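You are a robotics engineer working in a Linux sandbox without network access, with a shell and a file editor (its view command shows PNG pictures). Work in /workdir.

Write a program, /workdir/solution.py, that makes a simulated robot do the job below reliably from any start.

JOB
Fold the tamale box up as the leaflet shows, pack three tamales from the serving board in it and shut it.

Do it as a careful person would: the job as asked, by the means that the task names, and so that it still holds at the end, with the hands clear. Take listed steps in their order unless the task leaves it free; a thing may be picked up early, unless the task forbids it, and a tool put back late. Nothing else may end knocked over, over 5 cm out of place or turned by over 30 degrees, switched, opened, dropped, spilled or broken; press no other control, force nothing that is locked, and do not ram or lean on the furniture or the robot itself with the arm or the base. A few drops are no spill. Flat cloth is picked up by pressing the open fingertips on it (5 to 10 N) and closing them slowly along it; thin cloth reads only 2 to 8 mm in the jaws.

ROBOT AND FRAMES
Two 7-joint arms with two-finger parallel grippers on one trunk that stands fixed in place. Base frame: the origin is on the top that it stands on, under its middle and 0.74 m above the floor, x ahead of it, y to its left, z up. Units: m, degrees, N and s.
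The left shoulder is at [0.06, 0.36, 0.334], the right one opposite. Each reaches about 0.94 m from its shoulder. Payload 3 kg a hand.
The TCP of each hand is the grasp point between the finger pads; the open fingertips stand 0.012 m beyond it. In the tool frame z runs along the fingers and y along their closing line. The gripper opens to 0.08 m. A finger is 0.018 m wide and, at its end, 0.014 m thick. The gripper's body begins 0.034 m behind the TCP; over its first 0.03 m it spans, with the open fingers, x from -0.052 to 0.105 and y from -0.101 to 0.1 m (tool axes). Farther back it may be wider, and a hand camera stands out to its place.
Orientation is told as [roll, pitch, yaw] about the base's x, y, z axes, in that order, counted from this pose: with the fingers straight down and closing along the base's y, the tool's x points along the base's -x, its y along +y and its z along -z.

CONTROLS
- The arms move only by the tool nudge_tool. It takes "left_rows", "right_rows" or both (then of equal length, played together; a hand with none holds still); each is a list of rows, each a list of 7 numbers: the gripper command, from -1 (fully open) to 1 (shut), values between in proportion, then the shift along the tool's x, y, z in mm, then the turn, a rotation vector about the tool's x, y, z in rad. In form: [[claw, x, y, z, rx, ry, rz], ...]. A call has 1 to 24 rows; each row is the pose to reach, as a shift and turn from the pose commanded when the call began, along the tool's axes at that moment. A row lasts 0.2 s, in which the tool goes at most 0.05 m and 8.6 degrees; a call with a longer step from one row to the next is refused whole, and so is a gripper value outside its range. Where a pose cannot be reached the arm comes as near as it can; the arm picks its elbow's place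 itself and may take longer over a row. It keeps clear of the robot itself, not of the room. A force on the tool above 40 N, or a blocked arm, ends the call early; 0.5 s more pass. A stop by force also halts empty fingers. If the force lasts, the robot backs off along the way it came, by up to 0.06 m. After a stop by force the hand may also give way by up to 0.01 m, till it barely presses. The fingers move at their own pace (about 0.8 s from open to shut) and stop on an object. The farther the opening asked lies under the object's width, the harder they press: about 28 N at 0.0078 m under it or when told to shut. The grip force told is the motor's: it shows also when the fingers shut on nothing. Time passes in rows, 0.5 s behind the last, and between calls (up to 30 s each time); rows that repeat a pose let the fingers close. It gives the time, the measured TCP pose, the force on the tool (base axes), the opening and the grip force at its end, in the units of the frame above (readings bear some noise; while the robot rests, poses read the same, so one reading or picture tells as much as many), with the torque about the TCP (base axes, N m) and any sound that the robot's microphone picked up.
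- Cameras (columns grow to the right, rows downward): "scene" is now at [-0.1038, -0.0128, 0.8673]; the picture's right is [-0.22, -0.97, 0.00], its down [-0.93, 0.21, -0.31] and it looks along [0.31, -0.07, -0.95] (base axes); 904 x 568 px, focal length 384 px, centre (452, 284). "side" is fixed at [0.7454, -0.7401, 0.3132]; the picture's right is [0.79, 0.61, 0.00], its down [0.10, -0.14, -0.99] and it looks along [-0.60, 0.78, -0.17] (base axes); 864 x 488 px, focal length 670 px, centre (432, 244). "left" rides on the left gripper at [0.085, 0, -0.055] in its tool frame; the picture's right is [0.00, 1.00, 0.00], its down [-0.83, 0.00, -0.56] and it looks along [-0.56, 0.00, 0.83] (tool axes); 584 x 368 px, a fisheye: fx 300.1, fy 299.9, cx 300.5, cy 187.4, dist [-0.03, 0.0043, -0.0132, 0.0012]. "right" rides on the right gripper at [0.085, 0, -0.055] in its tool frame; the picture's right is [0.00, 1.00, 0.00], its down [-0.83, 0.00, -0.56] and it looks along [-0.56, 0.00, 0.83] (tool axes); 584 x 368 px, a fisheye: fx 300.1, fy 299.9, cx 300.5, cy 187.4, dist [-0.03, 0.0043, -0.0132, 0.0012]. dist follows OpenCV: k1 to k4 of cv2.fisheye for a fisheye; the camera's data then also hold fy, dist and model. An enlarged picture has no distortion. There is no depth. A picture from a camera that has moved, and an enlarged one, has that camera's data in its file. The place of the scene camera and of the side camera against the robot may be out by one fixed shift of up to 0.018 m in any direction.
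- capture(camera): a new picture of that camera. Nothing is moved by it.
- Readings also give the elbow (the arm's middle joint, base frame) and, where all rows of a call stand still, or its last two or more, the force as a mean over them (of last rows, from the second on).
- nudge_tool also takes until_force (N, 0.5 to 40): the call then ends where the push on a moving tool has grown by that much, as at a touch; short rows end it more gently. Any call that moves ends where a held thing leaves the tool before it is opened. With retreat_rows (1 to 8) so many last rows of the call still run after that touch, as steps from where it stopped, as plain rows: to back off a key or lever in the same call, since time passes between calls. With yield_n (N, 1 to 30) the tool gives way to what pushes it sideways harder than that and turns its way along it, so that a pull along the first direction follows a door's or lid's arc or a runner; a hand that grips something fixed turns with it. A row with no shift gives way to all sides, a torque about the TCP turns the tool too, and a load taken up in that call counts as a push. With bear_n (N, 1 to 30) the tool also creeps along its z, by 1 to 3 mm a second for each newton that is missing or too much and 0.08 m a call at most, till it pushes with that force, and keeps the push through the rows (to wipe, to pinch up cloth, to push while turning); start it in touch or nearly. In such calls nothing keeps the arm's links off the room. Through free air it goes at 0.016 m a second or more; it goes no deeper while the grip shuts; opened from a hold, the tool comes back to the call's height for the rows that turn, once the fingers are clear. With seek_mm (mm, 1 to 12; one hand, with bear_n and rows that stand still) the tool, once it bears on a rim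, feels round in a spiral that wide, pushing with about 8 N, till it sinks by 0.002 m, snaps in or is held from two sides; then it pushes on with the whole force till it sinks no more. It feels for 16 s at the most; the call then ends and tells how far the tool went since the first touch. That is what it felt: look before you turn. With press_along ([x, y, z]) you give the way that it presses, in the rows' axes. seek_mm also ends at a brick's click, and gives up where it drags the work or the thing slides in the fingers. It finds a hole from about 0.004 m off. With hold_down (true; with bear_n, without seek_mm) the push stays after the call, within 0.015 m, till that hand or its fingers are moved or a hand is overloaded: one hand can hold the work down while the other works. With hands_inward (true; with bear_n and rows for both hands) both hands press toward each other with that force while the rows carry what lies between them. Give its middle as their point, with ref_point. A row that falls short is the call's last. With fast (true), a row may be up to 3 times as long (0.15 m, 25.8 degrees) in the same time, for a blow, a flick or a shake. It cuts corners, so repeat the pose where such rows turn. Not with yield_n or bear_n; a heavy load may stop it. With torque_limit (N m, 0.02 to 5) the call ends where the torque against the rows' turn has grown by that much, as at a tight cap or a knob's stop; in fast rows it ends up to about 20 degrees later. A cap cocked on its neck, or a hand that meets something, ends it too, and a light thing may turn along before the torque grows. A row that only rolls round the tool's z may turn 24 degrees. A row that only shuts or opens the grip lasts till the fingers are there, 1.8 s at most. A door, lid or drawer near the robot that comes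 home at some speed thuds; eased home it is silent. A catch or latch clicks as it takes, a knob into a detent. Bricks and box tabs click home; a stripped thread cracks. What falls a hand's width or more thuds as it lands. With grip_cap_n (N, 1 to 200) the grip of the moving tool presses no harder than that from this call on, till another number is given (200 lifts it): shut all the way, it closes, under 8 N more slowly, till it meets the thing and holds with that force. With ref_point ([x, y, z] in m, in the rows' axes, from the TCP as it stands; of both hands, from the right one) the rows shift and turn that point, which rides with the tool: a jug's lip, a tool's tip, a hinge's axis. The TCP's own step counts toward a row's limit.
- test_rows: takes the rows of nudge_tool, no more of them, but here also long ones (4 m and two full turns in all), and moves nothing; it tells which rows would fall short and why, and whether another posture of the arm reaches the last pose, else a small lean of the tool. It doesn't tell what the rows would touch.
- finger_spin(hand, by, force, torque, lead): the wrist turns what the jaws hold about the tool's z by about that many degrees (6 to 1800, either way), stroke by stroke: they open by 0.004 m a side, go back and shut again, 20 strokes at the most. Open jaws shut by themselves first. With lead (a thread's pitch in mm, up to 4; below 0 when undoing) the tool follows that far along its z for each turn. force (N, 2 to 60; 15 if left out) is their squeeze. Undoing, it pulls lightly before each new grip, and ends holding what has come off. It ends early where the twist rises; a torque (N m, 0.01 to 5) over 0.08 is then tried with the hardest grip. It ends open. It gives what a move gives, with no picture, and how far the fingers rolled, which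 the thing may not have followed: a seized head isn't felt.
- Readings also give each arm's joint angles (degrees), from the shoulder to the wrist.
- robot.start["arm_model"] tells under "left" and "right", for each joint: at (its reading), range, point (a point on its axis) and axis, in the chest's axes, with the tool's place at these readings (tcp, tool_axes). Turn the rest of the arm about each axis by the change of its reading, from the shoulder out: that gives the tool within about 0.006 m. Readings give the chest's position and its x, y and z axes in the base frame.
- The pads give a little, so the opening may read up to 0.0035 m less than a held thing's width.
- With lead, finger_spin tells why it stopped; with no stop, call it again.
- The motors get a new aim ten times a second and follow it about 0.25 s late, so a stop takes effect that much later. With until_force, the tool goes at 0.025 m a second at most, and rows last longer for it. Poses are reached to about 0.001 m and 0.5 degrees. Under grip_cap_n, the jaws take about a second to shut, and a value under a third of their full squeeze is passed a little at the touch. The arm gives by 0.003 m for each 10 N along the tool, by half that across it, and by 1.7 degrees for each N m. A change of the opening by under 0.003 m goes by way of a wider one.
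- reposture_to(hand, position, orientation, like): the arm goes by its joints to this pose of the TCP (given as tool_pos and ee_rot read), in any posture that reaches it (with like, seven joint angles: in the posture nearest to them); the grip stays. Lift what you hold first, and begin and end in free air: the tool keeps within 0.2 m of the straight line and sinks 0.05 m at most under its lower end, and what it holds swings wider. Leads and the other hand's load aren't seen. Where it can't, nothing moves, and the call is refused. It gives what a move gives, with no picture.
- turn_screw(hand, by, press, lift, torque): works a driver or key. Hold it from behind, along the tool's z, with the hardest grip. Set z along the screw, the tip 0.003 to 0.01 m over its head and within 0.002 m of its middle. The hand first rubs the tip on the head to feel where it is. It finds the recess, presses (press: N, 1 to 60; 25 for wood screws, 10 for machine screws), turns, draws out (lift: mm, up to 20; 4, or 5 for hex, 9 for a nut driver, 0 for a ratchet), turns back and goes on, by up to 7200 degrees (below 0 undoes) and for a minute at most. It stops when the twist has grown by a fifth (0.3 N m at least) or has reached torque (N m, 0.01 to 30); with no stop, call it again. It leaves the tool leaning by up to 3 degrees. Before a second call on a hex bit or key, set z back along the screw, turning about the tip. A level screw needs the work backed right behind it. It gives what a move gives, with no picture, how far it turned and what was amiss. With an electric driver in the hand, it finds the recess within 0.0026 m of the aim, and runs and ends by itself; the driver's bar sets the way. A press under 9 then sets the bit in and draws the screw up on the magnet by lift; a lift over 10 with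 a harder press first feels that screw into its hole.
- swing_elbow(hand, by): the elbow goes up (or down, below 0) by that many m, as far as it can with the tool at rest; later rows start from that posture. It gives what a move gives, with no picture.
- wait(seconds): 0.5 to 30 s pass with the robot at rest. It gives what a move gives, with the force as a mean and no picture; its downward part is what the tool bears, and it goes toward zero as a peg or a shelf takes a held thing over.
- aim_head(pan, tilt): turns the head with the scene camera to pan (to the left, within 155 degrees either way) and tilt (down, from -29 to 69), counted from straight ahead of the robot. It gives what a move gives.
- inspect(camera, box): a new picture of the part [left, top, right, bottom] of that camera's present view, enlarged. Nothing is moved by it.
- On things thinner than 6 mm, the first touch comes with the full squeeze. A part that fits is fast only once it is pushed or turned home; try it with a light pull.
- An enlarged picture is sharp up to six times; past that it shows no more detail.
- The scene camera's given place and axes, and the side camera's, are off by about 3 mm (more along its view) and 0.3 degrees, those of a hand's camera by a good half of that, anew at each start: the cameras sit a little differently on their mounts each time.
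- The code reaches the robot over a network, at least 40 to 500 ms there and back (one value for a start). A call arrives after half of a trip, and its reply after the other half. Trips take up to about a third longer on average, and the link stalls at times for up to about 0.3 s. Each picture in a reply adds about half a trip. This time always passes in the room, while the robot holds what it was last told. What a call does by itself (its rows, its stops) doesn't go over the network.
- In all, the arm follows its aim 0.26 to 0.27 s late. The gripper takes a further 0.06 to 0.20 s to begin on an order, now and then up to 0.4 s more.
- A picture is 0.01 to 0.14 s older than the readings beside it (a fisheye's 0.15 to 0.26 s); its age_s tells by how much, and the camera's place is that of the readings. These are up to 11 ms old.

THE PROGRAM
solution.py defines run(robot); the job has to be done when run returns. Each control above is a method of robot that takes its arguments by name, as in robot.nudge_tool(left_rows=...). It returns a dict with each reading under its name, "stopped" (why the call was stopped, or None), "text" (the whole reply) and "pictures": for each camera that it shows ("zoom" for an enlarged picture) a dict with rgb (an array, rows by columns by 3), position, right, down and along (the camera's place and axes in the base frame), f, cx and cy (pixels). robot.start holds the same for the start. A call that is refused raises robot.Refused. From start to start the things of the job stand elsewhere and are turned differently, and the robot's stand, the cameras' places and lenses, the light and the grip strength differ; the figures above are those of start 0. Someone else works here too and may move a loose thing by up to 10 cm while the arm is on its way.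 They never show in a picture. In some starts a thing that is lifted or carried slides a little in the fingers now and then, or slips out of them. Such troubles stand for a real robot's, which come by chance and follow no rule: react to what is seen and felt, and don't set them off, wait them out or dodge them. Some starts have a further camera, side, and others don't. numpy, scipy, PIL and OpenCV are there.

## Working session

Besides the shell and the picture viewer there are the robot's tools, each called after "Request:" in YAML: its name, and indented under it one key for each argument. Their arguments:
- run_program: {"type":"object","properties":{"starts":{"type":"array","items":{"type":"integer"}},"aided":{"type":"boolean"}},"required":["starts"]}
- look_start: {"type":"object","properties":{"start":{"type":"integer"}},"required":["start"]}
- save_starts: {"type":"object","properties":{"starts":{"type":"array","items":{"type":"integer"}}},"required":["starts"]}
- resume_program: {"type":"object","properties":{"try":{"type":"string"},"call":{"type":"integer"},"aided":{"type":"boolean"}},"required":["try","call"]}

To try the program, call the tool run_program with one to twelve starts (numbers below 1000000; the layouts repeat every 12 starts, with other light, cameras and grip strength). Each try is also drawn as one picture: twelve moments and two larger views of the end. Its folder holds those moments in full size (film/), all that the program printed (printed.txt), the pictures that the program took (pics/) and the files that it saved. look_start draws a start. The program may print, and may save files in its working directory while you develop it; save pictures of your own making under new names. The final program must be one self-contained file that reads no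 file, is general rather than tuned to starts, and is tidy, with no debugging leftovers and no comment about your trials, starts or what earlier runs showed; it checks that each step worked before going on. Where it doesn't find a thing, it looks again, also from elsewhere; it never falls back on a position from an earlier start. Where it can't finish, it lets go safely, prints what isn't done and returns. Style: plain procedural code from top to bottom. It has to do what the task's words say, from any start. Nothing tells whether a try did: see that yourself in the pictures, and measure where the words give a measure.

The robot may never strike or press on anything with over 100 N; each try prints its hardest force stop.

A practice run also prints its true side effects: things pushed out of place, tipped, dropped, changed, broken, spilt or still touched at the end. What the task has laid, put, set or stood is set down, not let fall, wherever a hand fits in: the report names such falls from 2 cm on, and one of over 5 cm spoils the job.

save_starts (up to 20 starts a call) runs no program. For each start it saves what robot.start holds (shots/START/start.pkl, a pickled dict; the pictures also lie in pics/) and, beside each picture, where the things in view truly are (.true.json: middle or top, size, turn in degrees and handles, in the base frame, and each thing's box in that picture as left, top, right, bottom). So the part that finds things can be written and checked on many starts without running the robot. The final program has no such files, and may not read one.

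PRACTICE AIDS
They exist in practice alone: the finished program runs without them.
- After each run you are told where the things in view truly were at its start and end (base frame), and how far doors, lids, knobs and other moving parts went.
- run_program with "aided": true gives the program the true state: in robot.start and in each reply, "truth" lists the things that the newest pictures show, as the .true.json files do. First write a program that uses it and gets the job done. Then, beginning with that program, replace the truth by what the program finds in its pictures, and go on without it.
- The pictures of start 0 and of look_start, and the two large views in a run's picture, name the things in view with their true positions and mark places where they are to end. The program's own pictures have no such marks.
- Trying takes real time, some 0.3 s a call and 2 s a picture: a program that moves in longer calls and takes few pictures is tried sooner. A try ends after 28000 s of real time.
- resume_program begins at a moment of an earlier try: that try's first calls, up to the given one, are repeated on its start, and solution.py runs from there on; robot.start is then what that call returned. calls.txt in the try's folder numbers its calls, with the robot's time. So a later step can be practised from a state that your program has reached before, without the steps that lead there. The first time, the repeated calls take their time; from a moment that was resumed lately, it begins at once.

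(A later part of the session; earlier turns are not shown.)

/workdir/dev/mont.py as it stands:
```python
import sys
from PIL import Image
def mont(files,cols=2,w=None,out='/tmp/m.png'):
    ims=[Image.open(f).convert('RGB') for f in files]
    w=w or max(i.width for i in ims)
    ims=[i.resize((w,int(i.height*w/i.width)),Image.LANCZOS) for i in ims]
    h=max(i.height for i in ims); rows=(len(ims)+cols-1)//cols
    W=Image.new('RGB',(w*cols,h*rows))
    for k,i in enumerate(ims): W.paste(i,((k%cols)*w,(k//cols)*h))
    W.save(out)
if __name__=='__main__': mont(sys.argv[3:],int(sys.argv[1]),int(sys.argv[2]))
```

Request:
resume_program:
  try: "066_start7"
  call: 164
  aided: true

```text
start 7: the program ran to its end; ended at 546 s after 67 calls; force stops 0; side effects: tamale box left side is still touched; picture: runs/067_start7/film.png
truly, at the start (base frame, m): tamale box middle [0.139, -0.133, 0.002], turned 174.0 degrees; tamale middle [0.146, 0.195, 0.022], turned -180.0 degrees; tamale box inside top [0.139, -0.135, 0.003], turned 174.0 degrees; tamale middle [0.228, 0.195, 0.022], turned -175.0 degrees; tamale middle [0.064, 0.195, 0.022], turned 175.0 degrees; box leaflet middle [0.466, -0.182, 0.133], turned -87.0 degrees; door lever middle [0.772, 0.612, 0.281], turned to -0.0 degrees (shut 0.0, open 40.0); tamale box left front ear middle [0.261, -0.045, 0.002], turned to -0.0 degrees (shut 90.0, open 0.0); serving board middle [0.146, 0.195, 0.006], turned -90.0 degrees; tamale box left side middle [0.252, -0.144, 0.002], turned to -0.0 degrees (shut 90.0, open 0.0)
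truly, at the end (base frame, m): tamale box middle [0.33, 0.202, 0.051], turned 160.0 degrees; tamale middle [0.146, 0.195, 0.022], turned -180.0 degrees; tamale box inside top [0.33, 0.201, 0.053], turned 160.0 degrees; tamale middle [0.228, 0.195, 0.022], turned -175.0 degrees; tamale middle [0.064, 0.195, 0.022], turned 175.0 degrees; tamale box left side middle [0.411, 0.173, 0.08], turned to 88.8 degrees (shut 90.0, open 0.0); tamale box inner wall middle [0.352, 0.265, 0.079], turned to 94.1 degrees (shut 90.0, open 0.0); tamale box front wall middle [0.355, 0.272, 0.079], turned to 89.5 degrees (shut 90.0, open 0.0); tamale box wall top middle [0.353, 0.269, 0.105], turned to 85.1 degrees (shut 90.0, open 0.0); tamale box left back ear middle [0.359, 0.112, 0.079], turned to 80.7 degrees (shut 90.0, open 0.0); tamale box right front ear middle [0.299, 0.288, 0.078], turned to 89.6 degrees (shut 90.0, open 0.0); tamale box back wall middle [0.296, 0.107, 0.051], turned to 0.1 degrees (shut 90.0, open 0.0); tamale box right back ear middle [0.25, 0.151, 0.077], turned to 81.7 degrees (shut 90.0, open 0.0); tamale box right side middle [0.248, 0.232, 0.076], turned to 88.9 degrees (shut 90.0, open 0.0); tamale box right lid wing middle [0.182, 0.044, 0.072], turned to 81.4 degrees (shut 90.0, open 0.0); tamale box left lid wing middle [0.341, -0.013, 0.076], turned to 86.5 degrees (shut 90.0, open 0.0)
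truly, parts that move: door lever turns from 0 (shut) to 40 (open) degrees: -0 at the start, -0 to -0 on the way, -0 at the end; tamale box left front ear turns from 90 (shut) to 0 (open) degrees: -0 at the start, -0 to 89.6 on the way, 89.6 at the end; tamale box left side turns from 90 (shut) to 0 (open) degrees: -0 at the start, -0 to 89.9 on the way, 88.8 at the end; tamale box left back ear turns from 90 (shut) to 0 (open) degrees: -0.1 at the start, -0.1 to 155 on the way, 80.7 at the end; tamale box wall top turns from 90 (shut) to 0 (open) degrees: 85.2 at the start, 85.1 to 85.2 on the way, 85.1 at the end; tamale box right front ear turns from 90 (shut) to 0 (open) degrees: 89.6 at the start, 89.6 to 89.6 on the way, 89.6 at the end; tamale box inner wall turns from 90 (shut) to 0 (open) degrees: 94 at the start, 94 to 94.1 on the way, 94.1 at the end; tamale box front wall turns from 90 (shut) to 0 (open) degrees: 89.5 at the start, 89.5 to 89.5 on the way, 89.5 at the end
=[-0.2 -0.1 0.2] f=[-0.5 -0.1 -0.2] q4,5=159,9  | back=-2 front=90 inner=94 Fbe=81 Ffe=90 Fs=89 Nbe=82 Nfe=90 Ns=89 top=85 box=[340.0 -300.0 20.0] tilt=1
carry t=510 F=[87.1 -45.5 26.3] e=[0.6 -0.5 0.8] f=[-0.2 -0.2 -0.6] q4,5=142,40  | back=-2 front=90 inner=94 Fbe=81 Ffe=90 Fs=89 Nbe=82 Nfe=90 Ns=89 top=85 box=[341.0 -311.0 19.0] tilt=42
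   SNAP back=-2 front=90 inner=94 Fbe=81 Fwg=87 Fs=89 Nfe=90 Nwg=81 top=85 box=[341.0 -311.0 19.0] tilt=42
flapgrip t=519 L=[-45.5 283.8 -7.1] e=[-0.5 -1.1 -1.3] f=[0.1 0.2 -0.1] q4,5=149,-113  | back=-2 front=90 inner=94 Fbe=81 Fwg=87 Fs=89 Nfe=90 Nwg=81 top=85 box=[341.0 -311.0 19.0] tilt=42
flap60 t=524 L=[-46.3 275.8 18.5] e=[-1.3 0.8 -0.3] f=[-1.9 3.3 2.0] q4,5=145,-64 F=[86.7 -45.5 24.1] e=[0.2 -0.5 -1.4] f=[1.9 -3.1 -2.2] q4,5=152,35  | front=90 inner=94 Fbe=81 Fwg=87 Fs=89 lid=5 lidflap=49 Nfe=90 Nwg=81 top=85 box=[341.0 -295.0 19.0] tilt=19
flap120 t=528 L=[-44.8 255.0 18.8] e=[0.2 -0.0 0.0] f=[-1.2 2.8 0.0] q4,5=124,-48 F=[85.9 -45.6 25.3] e=[-0.6 -0.6 -0.2] f=[1.3 -2.3 -0.8] q4,5=160,1  | front=90 inner=94 Fbe=81 Fwg=87 Fs=89 lid=4 lidflap=116 Nfe=90 Nwg=81 top=85 box=[340.0 -286.0 20.0] tilt=6
   SNAP front=90 inner=94 Fbe=81 Fwg=87 Fs=89 lid=4 lidflap=116 Nfe=90 Nwg=81 top=85 box=[340.0 -286.0 20.0] tilt=6
flapback t=532 L=[-44.3 274.9 17.9] e=[0.7 -0.1 -0.9] f=[-1.0 1.1 -0.3] q4,5=154,-136  | front=90 inner=94 Fbe=81 Fwg=86 Fs=89 lidflap=62 Nfe=90 Nwg=81 top=85 box=[340.0 -286.0 20.0] tilt=6
lid45 t=537 L=[-45.6 207.2 157.6] e=[-0.6 -0.2 1.2] f=[0.2 0.2 -0.2] q4,5=137,-44 F=[87.4 -46.3 25.2] e=[0.9 -1.3 -0.3] f=[0.3 -0.3 -0.3] q4,5=158,5  | front=90 inner=94 Fbe=81 Fs=89 lid=3 lidflap=60 Nfe=90 Nwg=81 Ns=89 top=85 box=[336.0 -241.0 20.0] tilt=1
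behind t=540 L=[-52.1 177.8 132.9] e=[-0.2 -0.0 -0.4] f=[-0.1 0.1 -0.2] q4,5=146,-69  | front=90 inner=94 Fbe=81 Fs=89 lid=3 lidflap=60 Nbe=82 Nfe=90 Nwg=81 top=85 box=[336.0 -241.0 20.0] tilt=2
back90 t=546 L=[-53.6 51.5 189.5] e=[0.0 0.0 0.0] f=[-0.4 0.6 0.1] q4,5=130,-61 F=[85.8 -47.7 26.5] e=[0.0 0.0 0.0] f=[-0.5 -0.4 -0.3] q4,5=150,-72 in row 17 (left hand): the arm was blocked (arm near the other arm); the commanded | front=90 inner=94 Fbe=81 Fwg=86 Fs=89 Nbe=82 Nfe=90 Nwg=81 Ns=89 top=85 box=[330.0 -202.0 20.0] tilt=1
    L q [-12, 29, 86, 130, -61, 44, -48] elbow [232, 314, 607]
    F q [-70, 48, 76, 150, -72, 45, -42] elbow [220, -566, 530]
   SNAP front=90 inner=94 Fbe=81 Fwg=86 Fs=89 Nbe=82 Nfe=90 Nwg=81 Ns=89 top=85 box=[330.0 -202.0 20.0] tilt=1
ABORTED
```

```bash
cd /workdir; head -36 runs/067_start7/printed.txt | cut -c1-190 | sed 's/Fbe=81//; s/Nbe=82//; s/Fs=89//; s/Ns=89//; s/Nfe=90//; s/Ffe=90//'; awk '$2>=528' runs/067_start7/calls.txt;  ls runs/067_start7/pics;  python3 dev/mont.py 2 700 runs/067_start7/pics/*.png runs/067_start7/film/11*.png
```

```text
land t=399 F=[-144.5 205.8 0.6] e=[0.5 -0.2 1.9] f=[0.3 -2.1 5.3] q4,5=118,-60  |      box=[176.0 -22.0 -3.0]
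bear t=400 L=[60.2 208.7 6.2] e=[0.2 0.7 7.9] f=[-4.3 5.1 30.5] q4,5=159,-55  |      box=[176.0 -22.0 -3.0]
bear t=402 L=[60.2 208.7 6.3] e=[0.2 0.7 5.5] f=[-3.4 3.5 22.3] q4,5=159,-55  |      box=[176.0 -22.0 -3.0]
push t=405 F=[-139.1 206.2 0.5] e=[-1.5 0.2 0.1] f=[-2.1 -0.5 0.1] q4,5=118,-60  |      box=[176.0 -22.0 -3.0]
push t=407 F=[-139.1 206.2 0.5] e=[-3.6 0.2 0.1] f=[-5.1 0.8 1.3] q4,5=118,-60  |      box=[176.0 -22.0 -3.0]
push t=408 F=[-137.9 205.8 0.7] e=[-3.3 -0.2 0.3] f=[-6.7 -0.7 -0.1] q4,5=118,-60  |      box=[177.0 -22.0 -3.0]
arc t=413 F=[-114.3 205.8 37.2] e=[-1.8 -0.2 -0.7] f=[-3.1 -0.4 -2.3] q4,5=117,-61  |   Fwg=2   Nwg=62  box=[178.0 -22.0 -3.0]
drop t=416 F=[-143.1 207.6 6.2] e=[-0.1 1.6 0.0] f=[0.2 -0.1 -0.7] q4,5=118,-59  |   Fwg=2   Nwg=29  box=[178.0 -22.0 -3.0]
up t=420 F=[-82.1 206.1 31.3] e=[-0.4 0.1 0.2] f=[-4.1 -0.1 -1.6] q4,5=115,-67  |   Fwg=2   Nwg=108  box=[178.0 -22.0 -3.0] tilt=1
over t=425 F=[-55.8 206.0 15.1] e=[-1.6 -0.0 3.0] f=[-4.3 -0.6 3.6] q4,5=115,-69  |   Fwg=2   Nwg=155  box=[178.0 -22.0 -3.0]
back t=429 F=[-117.1 205.4 72.9] e=[0.6 -0.6 0.7] f=[-0.5 0.5 0.1] q4,5=119,-56  |   Fwg=2   Nwg=82  box=[178.0 -22.0 -3.0]
aside t=434 L=[146.5 220.3 270.0] e=[0.3 0.3 -0.0] f=[-0.4 0.1 0.3] q4,5=152,-19  |     Nwg=82  box=[177.0 -23.0 -3.0]
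land t=448 L=[139.7 201.0 1.9] e=[-0.2 -1.0 1.0] f=[0.1 -1.4 2.9] q4,5=155,-69  |     Nwg=82  box=[177.0 -23.0 -3.0]
bear t=450 F=[-50.5 199.0 5.3] e=[-0.5 -1.0 6.5] f=[1.2 -5.7 17.2] q4,5=125,-94  |     Nwg=82  box=[177.0 -23.0 -3.0]
bear t=451 F=[-50.5 199.0 5.2] e=[-0.5 -1.0 8.4] f=[1.0 -3.3 21.8] q4,5=125,-94  |     Nwg=82  box=[177.0 -23.0 -3.0]
push t=455 L=[134.7 202.3 3.6] e=[4.5 0.3 1.4] f=[10.7 2.4 0.5] q4,5=156,-69  |  Fwg=2    Nwg=82  box=[175.0 -22.0 -3.0]
push t=456 L=[133.6 201.8 3.5] e=[4.9 -0.2 1.3] f=[12.9 1.3 0.7] q4,5=156,-69  |     Nwg=82  box=[173.0 -22.0 -4.0]
arc t=461 L=[106.6 202.0 37.1] e=[1.1 0.0 -0.1] f=[-1.0 -0.2 0.7] q4,5=158,-38  |  Fwg=13    Nwg=82  box=[172.0 -22.0 -3.0]
drop t=464 L=[137.9 202.5 7.8] e=[0.0 0.5 0.2] f=[-0.9 -0.3 -0.5] q4,5=156,-66  |  Fwg=13    Nwg=82  box=[172.0 -22.0 -3.0]
up t=469 L=[78.5 202.0 29.1] e=[2.1 -0.0 0.9] f=[3.8 -0.4 -1.8] q4,5=156,-33  |  Fwg=109    Nwg=82  box=[172.0 -22.0 -3.0]
over t=473 L=[56.3 202.5 11.5] e=[2.4 0.5 1.3] f=[5.2 2.5 4.5] q4,5=158,-38  |  Fwg=166    Nwg=82  box=[172.0 -22.0 -3.0]
back t=477 L=[111.8 202.5 72.0] e=[-0.5 0.5 0.4] f=[0.2 -0.2 -0.1] q4,5=161,-32  |  Fwg=87    Nwg=82  box=[172.0 -22.0 -3.0]
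aside t=482 L=[147.6 221.4 269.8] e=[0.2 0.4 -0.2] f=[0.2 0.0 -0.9] q4,5=152,-19  |  Fwg=87    Nwg=82  box=[175.0 -22.0 -4.0]
   REFUSED F [-37, 38, 91, 151, -50, 50, 20] [-49, 44, 78, 161, -89, 33, 23]
   REFUSED F [-30, 8, 71, 169, -36, 0, -9] [-49, 44, 78, 161, -89, 33, 23]
   POSTURE [-49, 44, 78, 161, -89, 33, 23] [-30, 8, 71, 169, -36, 0, -9]
pinch t=495 F=[86.5 -45.0 24.0] e=[0.0 -0.0 -1.5] f=[0.2 -0.0 0.5] q4,5=164,-15  | front=90 inner=94       top=85 box=[175.0 -22.0 -4.0]
carry t=498 F=[85.9 -45.8 25.8] e=[-0.6 -0.8 0.3] f=[-0.2 0.2 -0.6] q4,5=166,3  | back=-2 front=90 inner=94       top=85 box=[175.0 -22.0 -4.0] tilt=1
carry t=502 F=[86.3 -45.3 25.7] e=[-0.2 -0.3 0.2] f=[-0.3 -0.3 -0.6] q4,5=158,2  | back=-2 front=90 inner=94       top=85 box=[290.0 -140.0 20.0] tilt=1
carry t=507 F=[86.3 -45.1 25.7] e=[-0.2 -0.1 0.2] f=[-0.5 -0.1 -0.2] q4,5=159,9  | back=-2 front=90 inner=94       top=85 box=[340.0 -300.0 20.0] tilt=1
carry t=510 F=[87.1 -45.5 26.3] e=[0.6 -0.5 0.8] f=[-0.2 -0.2 -0.6] q4,5=142,40  | back=-2 front=90 inner=94       top=85 box=[341.0 -311.0 19.0] tilt=42
   SNAP back=-2 front=90 inner=94  Fwg=87   Nwg=81 top=85 box=[341.0 -311.0 19.0] tilt=42
flapgrip t=519 L=[-45.5 283.8 -7.1] e=[-0.5 -1.1 -1.3] f=[0.1 0.2 -0.1] q4,5=149,-113  | back=-2 front=90 inner=94  Fwg=87   Nwg=81 top=85 box=[341.0 -311.0 19.0] tilt=42
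flap60 t=524 L=[-46.3 275.8 18.5] e=[-1.3 0.8 -0.3] f=[-1.9 3.3 2.0] q4,5=145,-64 F=[86.7 -45.5 24.1] e=[0.2 -0.5 -1.4] f=[1.9 -3.1 -2.2] q4,5=152,35  | front=90 inner=94  Fwg=87 
flap120 t=528 L=[-44.8 255.0 18.8] e=[0.2 -0.0 0.0] f=[-1.2 2.8 0.0] q4,5=124,-48 F=[85.9 -45.6 25.3] e=[-0.6 -0.6 -0.2] f=[1.3 -2.3 -0.8] q4,5=160,1  | front=90 inner=94  Fwg=87 
   SNAP front=90 inner=94  Fwg=87  lid=4 lidflap=116  Nwg=81 top=85 box=[340.0 -286.0 20.0] tilt=6
223 528.1 s nudge_tool
224 528.2 s capture
225 532.5 s nudge_tool
226 537.0 s nudge_tool
227 539.8 s nudge_tool
228 545.9 s nudge_tool
229 546.0 s capture
276_right.json
276_right.png
280_side.json
280_side.png
286_side.json
286_side.png
```

View /tmp/m.png

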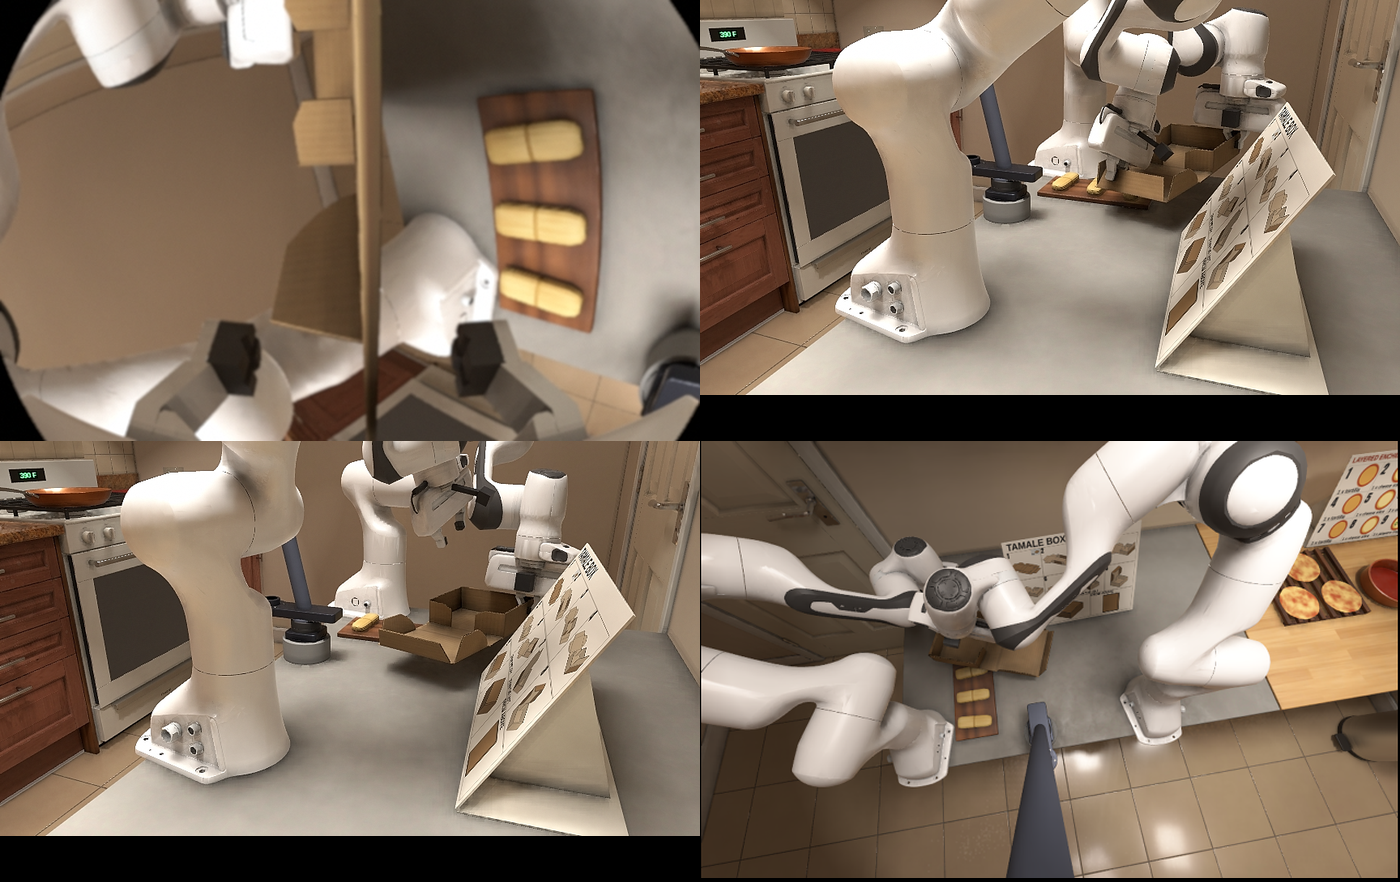

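```bash
cd /workdir; wc -l dev/*.py | tail -60; cat dev/base.py dev/ops.py
```

```text
  142 dev/base.py
   16 dev/e1.py
   23 dev/e10.py
    9 dev/e11.py
   46 dev/e12.py
   29 dev/e13.py
    9 dev/e14.py
   13 dev/e15.py
   11 dev/e16.py
   14 dev/e17.py
   11 dev/e18.py
   23 dev/e19.py
   36 dev/e2.py
   22 dev/e20.py
   20 dev/e21.py
   30 dev/e22.py
   18 dev/e23.py
   24 dev/e24.py
   14 dev/e25.py
    5 dev/e26.py
   14 dev/e27.py
    4 dev/e28.py
   19 dev/e29.py
   33 dev/e3.py
    3 dev/e30.py
    6 dev/e31.py
    7 dev/e32.py
    4 dev/e33.py
    3 dev/e34.py
   16 dev/e4.py
   29 dev/e5.py
    6 dev/e6.py
   13 dev/e7.py
   21 dev/e8.py
   26 dev/e9.py
   77 dev/kin.py
   53 dev/lib0.py
   27 dev/lib1.py
    4 dev/m.py
  106 dev/mock.py
   11 dev/mont.py
  136 dev/ops.py
   50 dev/ops_old.py
  100 dev/ops_old2.py
   66 dev/opt.py
   10 dev/r1.py
   16 dev/r2.py
   19 dev/s1.py
    8 dev/s2.py
   35 dev/s3.py
   19 dev/s4.py
   30 dev/s5.py
   18 dev/util.py
  116 dev/x.py
 1620 total
import numpy as np, cv2, time, re
from scipy.spatial.transform import Rotation as Rot
DOWN = np.diag([-1.0, 1.0, -1.0])
X, Y, Z = np.eye(3)
OPEN, SHUT = -1.0, 1.0
class S: pass
class Abort(Exception): pass
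def rot(axis, deg): return Rot.from_rotvec(np.asarray(axis, float) * np.radians(deg)).as_matrix()
def cs(a): return np.cos(np.radians(a)), np.sin(np.radians(a))
def claw(w): return float(np.clip(1 - w / 40, -1, 1))
def reading(h, name): return S.last[S.arm[h] + '_' + name]
def measured(h):
    R = S.M @ Rot.from_euler('xyz', reading(h, 'ee_rot'), degrees=True).as_matrix() @ DOWN @ S.M
    return 1000 * S.M @ reading(h, 'tool_pos'), R
def force(h):
    f = S.last.get(S.arm[h] + '_mean force', reading(h, 'wrist_force'))
    return rot(Z, -S.box[2]) @ S.M @ f
def begin(robot, m):
    S.robot = robot; S.last = robot.start; S.m = m; S.M = np.diag([1.0, m, 1.0])
    S.arm = {'L': 'left', 'F': 'right'} if m > 0 else {'L': 'right', 'F': 'left'}
    S.cmd = {h: measured(h) for h in 'LF'}
    S.grip = {h: claw(1000 * reading(h, 'opening')) for h in 'LF'}
    S.box = np.zeros(3); S.model = getattr(S, 'model', None) or robot.start.get('arm_model') or __import__('pickle').load(open('/workdir/shots/0/start.pkl', 'rb'))['arm_model']
def pose(x, y, z, yaw=0, lx=0, ly=0, frame=(0, 0, 0)):
    F = rot(Z, frame[2])
    R = F @ rot(Y, lx) @ rot(X, -ly) @ rot(Z, yaw) @ DOWN
    return F @ [x, y, z] + [frame[0], frame[1], 0] - 12 * R[:, 2], R
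S.up = S.pitch = 0
def at(x, y, z, yaw=0, lx=0, ly=0):
    p, R = pose(x, y, z, yaw, lx, ly); F = rot(Z, S.box[2]) @ rot(X, S.pitch)
    return F @ p + [S.box[0], S.box[1], S.up], F @ R
def tip(h, p=None):
    p, R = p or measured(h)
    return rot(X, -S.pitch) @ rot(Z, -S.box[2]) @ (p + 12 * R[:, 2] - [S.box[0], S.box[1], S.up])
def shifted(p, x=0, y=0, z=0): return p[0] + rot(Z, S.box[2]) @ [x, y, z], p[1]
def between(a, b, t):
    return a[0] + (b[0] - a[0]) * t, a[1] @ Rot.from_rotvec(Rot.from_matrix(a[1].T @ b[1]).as_rotvec() * t).as_matrix()
def row(base, p, g):
    turn = S.m * S.M @ Rot.from_matrix(base[1].T @ p[1]).as_rotvec()
    return [float(v) for v in (g, *(S.M @ base[1].T @ (p[0] - base[0])), *turn)]
def steps(paths, step, turn):
    """The paths cut into rows: a list of {hand: (place, axes, claw)}."""
    rows = []; now = {h: (*S.cmd[h], S.grip[h]) for h in paths}
    for goals in zip(*paths.values()):
        goals = {h: (*goal, now[h][2])[:3] for h, goal in zip(paths, goals)}
        count = max(max(np.linalg.norm(goals[h][0] - now[h][0]) / step, np.degrees(Rot.from_matrix(now[h][1].T @ goals[h][1]).magnitude()) / turn) for h in paths)
        count = max(1, int(np.ceil(count - 1e-6)))
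        rows += [{h: (*between(now[h], goals[h], (k + 1) / count), goals[h][2]) for h in paths} for k in range(count)]
        now = goals
    return rows
def play(rows, tag, **kw):
    """Returns the rows that are left after a stop."""
    done = 0
    for part in np.array_split(np.arange(len(rows)), -(-len(rows) // 24)):
        S.last = S.robot.nudge_tool(**{S.arm[h] + '_rows': [row(S.cmd[h], rows[i][h][:2], rows[i][h][2]) for i in part] for h in rows[0]}, **kw)
        short = [k for k in S.last if 'out of reach' in k]
        if short: print('   SHORT', tag, [(k[:5], S.last[k][:150]) for k in short])
        if S.last['stopped'] or short:
            k = re.search(r'row (\d+)', S.last['stopped'] or '')
            left = rows[part[0] + max(0, min(int(k.group(1)), len(part)) - 3):] if k else rows[part[-1]:]
            for h in 'LF' if S.last['stopped'] else rows[0]: S.cmd[h] = measured(h)
            for h in rows[0]: S.grip[h] = left[0][h][2]
            return left
        for h, (p, R, g) in rows[part[-1]].items(): S.cmd[h], S.grip[h] = (p, R), g
    return []
def move(step=40, turn=8.0, settle=0, tag='', L=None, F=None, gentle=False, **kw):
    paths = {h: p for h, p in (('L', L), ('F', F)) if p}; aims = {h: (*S.cmd[h], S.grip[h]) for h in 'LF'}
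    rows = steps(paths, step, turn); rows += rows[-1:] * settle
    for k in range(4):
        rows = play(rows, tag, **kw)
        if not rows or gentle or 'until_force' in kw: break
        why = S.last['stopped'] or ''
        if k == 3 or not ('held thing left' in why or step <= 10 and 'passed its limit' in why):
            show(tag, paths); posture('L'); posture('F'); S.fails = getattr(S, 'fails', 0) + 1
            if S.fails > getattr(S, 'allow', 0): raise Abort()
            return S.last
        print('   STOP', tag, S.last['stopped'][8:100], len(rows))
        rows = [{**aims, **r} for r in rows]; rows = steps({h: [rows[0][h]] for h in 'LF'}, 2, 2) + rows
    if 'bear_n' in kw:
        for h in paths: S.cmd[h] = measured(h)
    show(tag, paths)
    return S.last
def grip(h, g, settle=1, **kw): return move(**{h: [(*S.cmd[h], g)]}, settle=settle, **kw)
# ---- practice helpers
def r1(v): return '[' + ' '.join(f'{x:.1f}' for x in v) + ']'
def things(): return {t['name'].replace('tamale box ', ''): t for t in S.last.get('truth', [])}
def hinges():
    near, far = ('left', 'right') if S.m > 0 else ('right', 'left')
    out = []
    for k, v in sorted(things().items()):
        if 'now' in v and abs(v['now']) > 1.5:
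            k = k.replace(near, 'N').replace(far, 'F').replace('front ear', 'fe').replace('back ear', 'be').replace('lid wing', 'wg').replace('side', 's').replace(' wall', '').replace('wall ', '').replace(' ', '')
            out.append(f"{k}={v['now']:.0f}")
    for k in ('box leaflet', 'serving board'):
        if k in things():
            c = 1000 * np.array(things()[k]['centre']); S.seen = getattr(S, 'seen', {})
            if np.abs(c - S.seen.setdefault(k, c)).max() > 1.5: out.append(f'MOVED {k} {r1(c - S.seen[k])}'); S.seen[k] = c
    b = things().get('tamale box')
    if b: out.append(f"box={r1(truepose())}" + (f" tilt={b['tilt']}" if b['tilt'] else ''))
    return ' '.join(out)
def truepose():
    b = things()['tamale box']
    yaw = b['yaw'] if S.m > 0 else 180 - b['yaw']
    return np.array([1000 * b['centre'][0], 1000 * S.m * b['centre'][1], (yaw + 180) % 360 - 180])
def show(tag, hands):
    st = S.last['stopped'] or ''
    if getattr(S, 'verbose', 0):
        for h in hands: print(f"   {h} {[int(v) for v in measured(h)[0]]} q", [int(v) for v in reading(h, 'joint angles')])
    if (not tag or tag in ('swing', 'park')) and not st:
        text = hinges()
        if 'MOVED' in text: print('   ', S.last['t'], text)
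        return
    s = f"{tag} t={S.last['t']:.0f}"
    for h in hands: s += f" {h}={r1(tip(h))} e={r1(tip(h) - tip(h, S.cmd[h]))} f={r1(force(h))} q4,5={int(reading(h, 'joint angles')[3])},{int(reading(h, 'joint angles')[4])}"
    print(s, 'touch' if 'as much as was asked' in st else st[8:90], '|', hinges())
def snap(*cams):
    for c in cams:
        try: S.last = {**S.last, 'truth': S.robot.capture(camera=c).get('truth', [])}
        except S.robot.Refused: pass
    print('   SNAP', hinges())
def reach(h, poses):
    r = S.robot.test_rows(**{S.arm[h] + '_rows': [row(S.cmd[h], p, S.grip[h]) for p in poses]})
    return r['text'][:170]
def aided_begin(robot):
    b = [t for t in robot.start['truth'] if t['name'] == 'tamale box'][0]
    begin(robot, 1 if abs(b['yaw']) < 90 else -1)
    S.box = truepose(); hinges()
def press(h, p, newtons, tag=''):
    move(**{h: [shifted(p, z=10)]}, settle=2)
    move(**{h: [shifted(p, z=-newtons / 3.3)]}, step=2.5, settle=3, tag=tag)
import re
def first_short(h, via, poses):
    t = S.robot.test_rows(**{S.arm[h] + '_rows': [row(S.cmd[h], p, S.grip[h]) for p in via + poses]})['text']
    m = re.search(r'fall short: row ([\d, ]+) \(row \d+: ([^;]*)', t)
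    if not m: return len(poses), ''
    k = [int(v) for v in m.group(1).split(',')]
    return k[0] - 1 - len(via), m.group(2).replace("the arm would meet the robot's ", '').replace(' at its end (1 is at the shoulder)', '').replace('joint ', 'j')
def posture(h): print('   ', h, 'q', [int(v) for v in reading(h, 'joint angles')], 'elbow', [int(v) for v in 1000 * S.M @ reading(h, 'elbow')])
def run(robot):
    try: main(robot)
    except Abort: snap('side'); print('ABORTED')
    except robot.Refused as e: print('REFUSED', e)
from scipy.optimize import least_squares
def chain(h, q):
    """Tool place, tool axes and the points on the joints' axes at these joint angles."""
    m = S.model['left' if h == 'L' else 'right']; R = np.eye(3); t = np.array([0, 0, 334.0]); points = []
    for p, a, d in zip(1000 * np.array(m['point']), m['axis'], q - np.array(m['at'])):
        points.append(R @ p + t); R = R @ rot(a / np.linalg.norm(a), d); t = points[-1] - R @ p
    return R @ m['tcp'] * 1000 + t, R @ np.array(m['tool_axes']).T, points
def elbow_out(h, points):
    """How far the elbow stands off the upright plane through shoulder and wrist, in degrees, away from the mast."""
    line = points[5] - points[1]; line /= np.linalg.norm(line); arm = points[3] - points[1]
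    return np.degrees(np.arctan2(arm @ np.cross(Z, line) * (1 if h == 'L' else -1), arm @ (Z - line * line[2])))
def joints_for(h, goal, out):
    side = 1 if h == 'L' else -1; p, R = goal
    def miss(q):
        a, B, points = chain(h, q)
        return np.r_[a - p, 200 * Rot.from_matrix(B @ R.T).as_rotvec(), elbow_out(h, points) - out]
    azimuth = np.degrees(np.arctan2(360 - side * p[1], p[0] - 60))
    yaw = (side * np.degrees(np.arctan2(-R[1, 0], -R[0, 0])) + 250) % 360 - 250
    return least_squares(miss, [azimuth - 2 * out, 15 + abs(out) / 2, 2 * out, 150, -out, 30, azimuth + yaw + out], xtol=1e-5, max_nfev=60).x
def go(h, goal, out, tag=''):
    p, R = goal; like = np.array(out, float) if np.ndim(out) else joints_for(h, goal, out)
    for k in range(2):
        try:
            S.last = S.robot.reposture_to(hand=S.arm[h], position=list(S.M @ p / 1000), like=list(like),
                                          orientation=list(Rot.from_matrix(S.M @ R @ S.M @ DOWN).as_euler('xyz', degrees=True)))
            break
        except S.robot.Refused:
            print('   REFUSED', h, [int(v) for v in reading(h, 'joint angles')], [int(v) for v in like])
            if k == 0: move(**{h: [goal]}, step=25, turn=6, settle=1)
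    S.cmd[h] = goal; show(tag, h)
    if S.last['stopped']: raise Abort()
    miss = np.abs(like - reading(h, 'joint angles')).max()
    if miss > 15: print('   POSTURE', [int(v) for v in like], [int(v) for v in reading(h, 'joint angles')])
def locate():
    S.last = S.robot.wait(seconds=0.5); S.box = truepose()
def lift(h, dz=60):
    move(**{h: [shifted(S.cmd[h], z=z) for z in (2.5, 5, 7.5, 10, 14, 20, dz)]}, step=20)
PARK = {'L': (350, 170, 320, -60), 'F': (330, -170, 220, 45)}
def park(*hands, via=()):
    move(**{h: list(via) + [pose(*PARK[h])] for h in hands}, settle=1, tag='park')
def spot(x, y):
    """The place on the flat blank (box frame) nearest to a place on the table."""
    p = (rot(Z, -S.box[2]) @ [x - S.box[0], y - S.box[1], 0])[:2]
    return min((np.clip(p, lo, hi) for lo, hi in (([-100, -65], [100, 65]), ([-50, -125], [50, 200]))), key=lambda q: np.hypot(*(q - p)))
def slide(goal, x, y, yaw):
    start = S.box
    move(F=[(*at(x, y, 75, yaw), OPEN), at(x, y, 13, yaw)], step=25, settle=2)
    move(F=[at(x, y, 0, yaw)], step=2.5, settle=3, tag='press')
    move(F=[pose(x, y, 0, yaw, frame=start + t * (goal - start)) for t in np.linspace(0, 1, 5)[1:]], step=4.5, turn=3, settle=2, tag='slide')
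    lift('F', 75); locate()
def fetch(goal):
    for k in range(5):
        miss = np.array(goal) - S.box
        if np.hypot(*miss[:2]) < 9 and abs(miss[2]) < 4: return
        slide(S.box + 1.1 * miss, *spot(170, 70), 20 - S.box[2] - miss[2] / 2)
def against(point, normals, yaw, lx=0, ly=0):
    """Pose whose shut fingertips touch the planes through a point (box frame)."""
    R = pose(0, 0, 0, yaw, lx, ly)[1]; point = np.array(point, float)
    for n in normals:
        v = -R.T @ n
        point = point + n * (5.5 * abs(v[0]) + 14 * abs(v[1]) - 3.5 * v[2] + 3.5 * np.hypot(v[0], v[2]))
    return at(*point, yaw, lx, ly)
def other(h): return 'F' if h == 'L' else 'L'
def rest_on(h, x, y, *hand):
    move(**{h: [against([x, y, 12], [Z], *hand)]}, step=25, settle=2)
    move(**{h: [against([x, y, 2], [Z], *hand)]}, step=2.5, settle=1)
def bear(h, newtons=23):
    for k in range(3):
        miss = newtons - force(h)[2]
        if abs(miss) < 3 or (k and hasattr(S, 'mock')): break
        move(**{h: [shifted(S.cmd[h], z=-np.clip(miss / 3, -3, 7.5))]}, step=2.5, settle=3, tag='bear')
def raise_flap(h, hinge, u, width, hand0, hand1, push, final=92, over=0):
    go = lambda path, **kw: move(**{h: path}, **kw)
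    hinge = np.array([*hinge, 0.0]); hand0 = np.array(hand0, float); hand1 = np.array(hand1, float)
    edge = lambda out, z: against(hinge + u * out + Z * z, [u, Z], *(hand0 + (hand1 - hand0) * np.clip(1 - out / (width - 6), 0, 1)))
    height = lambda: (tip(h) - tip(h, edge(width, 0)))[2]
    go([edge(width + 5, 12)], step=18, settle=1)
    go([edge(width + 5, 3)], step=3, settle=2)
    offset = height() - 3
    go([edge(width + 5, -0.6 - offset)], step=0.6, settle=2, tag='land', gentle=True)
    bear(other(h))
    low = 0.7 - min(offset, 1.0) * 0.5
    out = width - push / 3
    go([edge(width + 5, low), edge(width + 5, low), edge(out, low)], step=1.0, settle=3, tag='push')
    for k in range(3):
        miss = push - u @ force(h)
        if miss < 1.5 or hasattr(S, 'mock'): break
        out -= min(miss / 2.2, 4)
        go([edge(out, low)], step=1.2, settle=2, tag='push')
    off = 0 if hasattr(S, 'mock') else u @ (tip(h) - tip(h, edge(width, 0))) + 0.5
    S.box[:2] += (rot(Z, S.box[2]) @ u * off)[:2]; out -= off
    arc = lambda a: edge(out - width * (1 - cs(a)[0]) - a / 18, low + (width - 4) * cs(a)[1])
    go([arc(a) for a in np.arange(3, 58, 3)], settle=1, tag='arc')
    go([edge(width * 0.9, width * 0.85), edge(width + 3, width * 0.55), edge(width + 3, 6)], step=6, settle=1, tag='drop')
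    face = lambda a: edge(0.55 * width / np.tan(np.radians(a)), 0.55 * width)
    go([edge(width * 0.88, 7), edge(width * 0.72, width * 0.385), edge(width * 0.5, width * 0.52), face(75), face(final)], step=4, settle=2, tag='up')
    if over:
        def lie(a, r=width - 15):
            c, n = cs(a); return against(hinge + u * (r * c + 1.5 * n) + Z * (1.5 + r * n - 1.5 * c), [u * n - Z * c], *hand1)
        go([lie(a) for a in np.linspace(128, over, 5)], step=2.5, settle=2, tag='over')
        go([lie(a) for a in (140, 120, 100, 80, 65)] + [edge(0.5 * width, width + 25)], step=8, settle=1, tag='back'); return
    go([edge(0.2 * width, 0.62 * width), edge(0.75 * width, width), edge(0.8 * width, width + 25)], step=8, settle=1, tag='back')
S.ly = 0
def wall_pose(s, y, r, lean, yaw, out=0, ly=0):
    ly = ly + S.ly
    c, n = cs(lean)
    return at(s * (86.5 + out - r * n), y, 1.5 + r * c, yaw, -s * lean, ly)
def pinch(h, s, y, yaw, psi, lean=0, out=8, width=64, r=20, enter=None):
    enter = y if enter is None else enter
    grip(h, claw(width), 0); go(h, wall_pose(s, enter, 80, lean, yaw, out, -8), psi)
    move(**{h: [wall_pose(s, enter, r + 8, lean, yaw, out, -4), wall_pose(s, y, r, lean, yaw, out)]}, step=14, settle=1)
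    move(**{h: [(*wall_pose(s, y, r, lean, yaw, out * (1 - t)), claw(width * (1 - t))) for t in np.linspace(0, 1, 8)[1:]]}, step=10, settle=4, tag='pinch')
    S.hold = (h, s, y, yaw, r); S.lean = lean
def tilt(lean):
    h, s, y, yaw, r = S.hold
    move(**{h: [wall_pose(s, y, r, a, yaw) for a in np.linspace(S.lean, lean, 8)[1:]]}, settle=2, tag='lean'); S.lean = lean
def carry(goal, lean=None):
    h, s, y, yaw, r = S.hold; start = np.r_[S.box, S.up, S.pitch]; path = []; lean = S.lean if lean is None else lean; goal = (*goal, 0, 0)[:5]
    for t in np.linspace(0, 1, 7)[1:]:
        now = start + t * (np.array(goal) - start); S.box, S.up, S.pitch = now[:3], now[3], now[4]; path.append(wall_pose(s, y, r, S.lean + t * (lean - S.lean), yaw))
    move(**{h: path}, step=10, turn=4, settle=2, tag='carry'); S.lean = lean
def release():
    h, s, y, yaw, r = S.hold
    move(**{h: [(*wall_pose(s, y, r, S.lean, yaw, 10 * t), claw(60 * t)) for t in (0.25, 0.5, 0.75, 1)]}, settle=2)
    move(**{h: [wall_pose(s, y, 85, S.lean, yaw, 10)]}, step=15, tag='release')
def fold_ear(h, s, e, start, hand, out, final=112, width=40):
    def post(x, y, z):
        p, R = at(s * x, e * y, z, *hand); across = rot(Z, S.box[2]) @ X
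        return p - s * np.sign(R[:, 1] @ across) * R[:, 1] * (width / 2 + 7), R
    arc = lambda a: post(86.5 - 42 * cs(a)[1], 71 + 42 * cs(a)[0], 18 + min(a, 90) / 5)
    grip(h, claw(width), 0); go(h, post(start, 108, 90), out); move(**{h: [post(start, 108, 14)]}, step=15)
    move(**{h: [arc(a) for a in np.arange(0, 61, 15)]}, step=6, tag='ear60')
    move(**{h: [arc(a) for a in np.linspace(75, final, 7)]}, step=7, settle=2, tag='earmax')
    move(**{h: [arc(a) for a in np.linspace(final, final - 87, 5)[1:]] + [shifted(arc(final - 97), z=65)]}, step=14, tag='earoff')
def resume(robot, m, grips):
    begin(robot, m); S.grip = grips; locate(); hinges()
```

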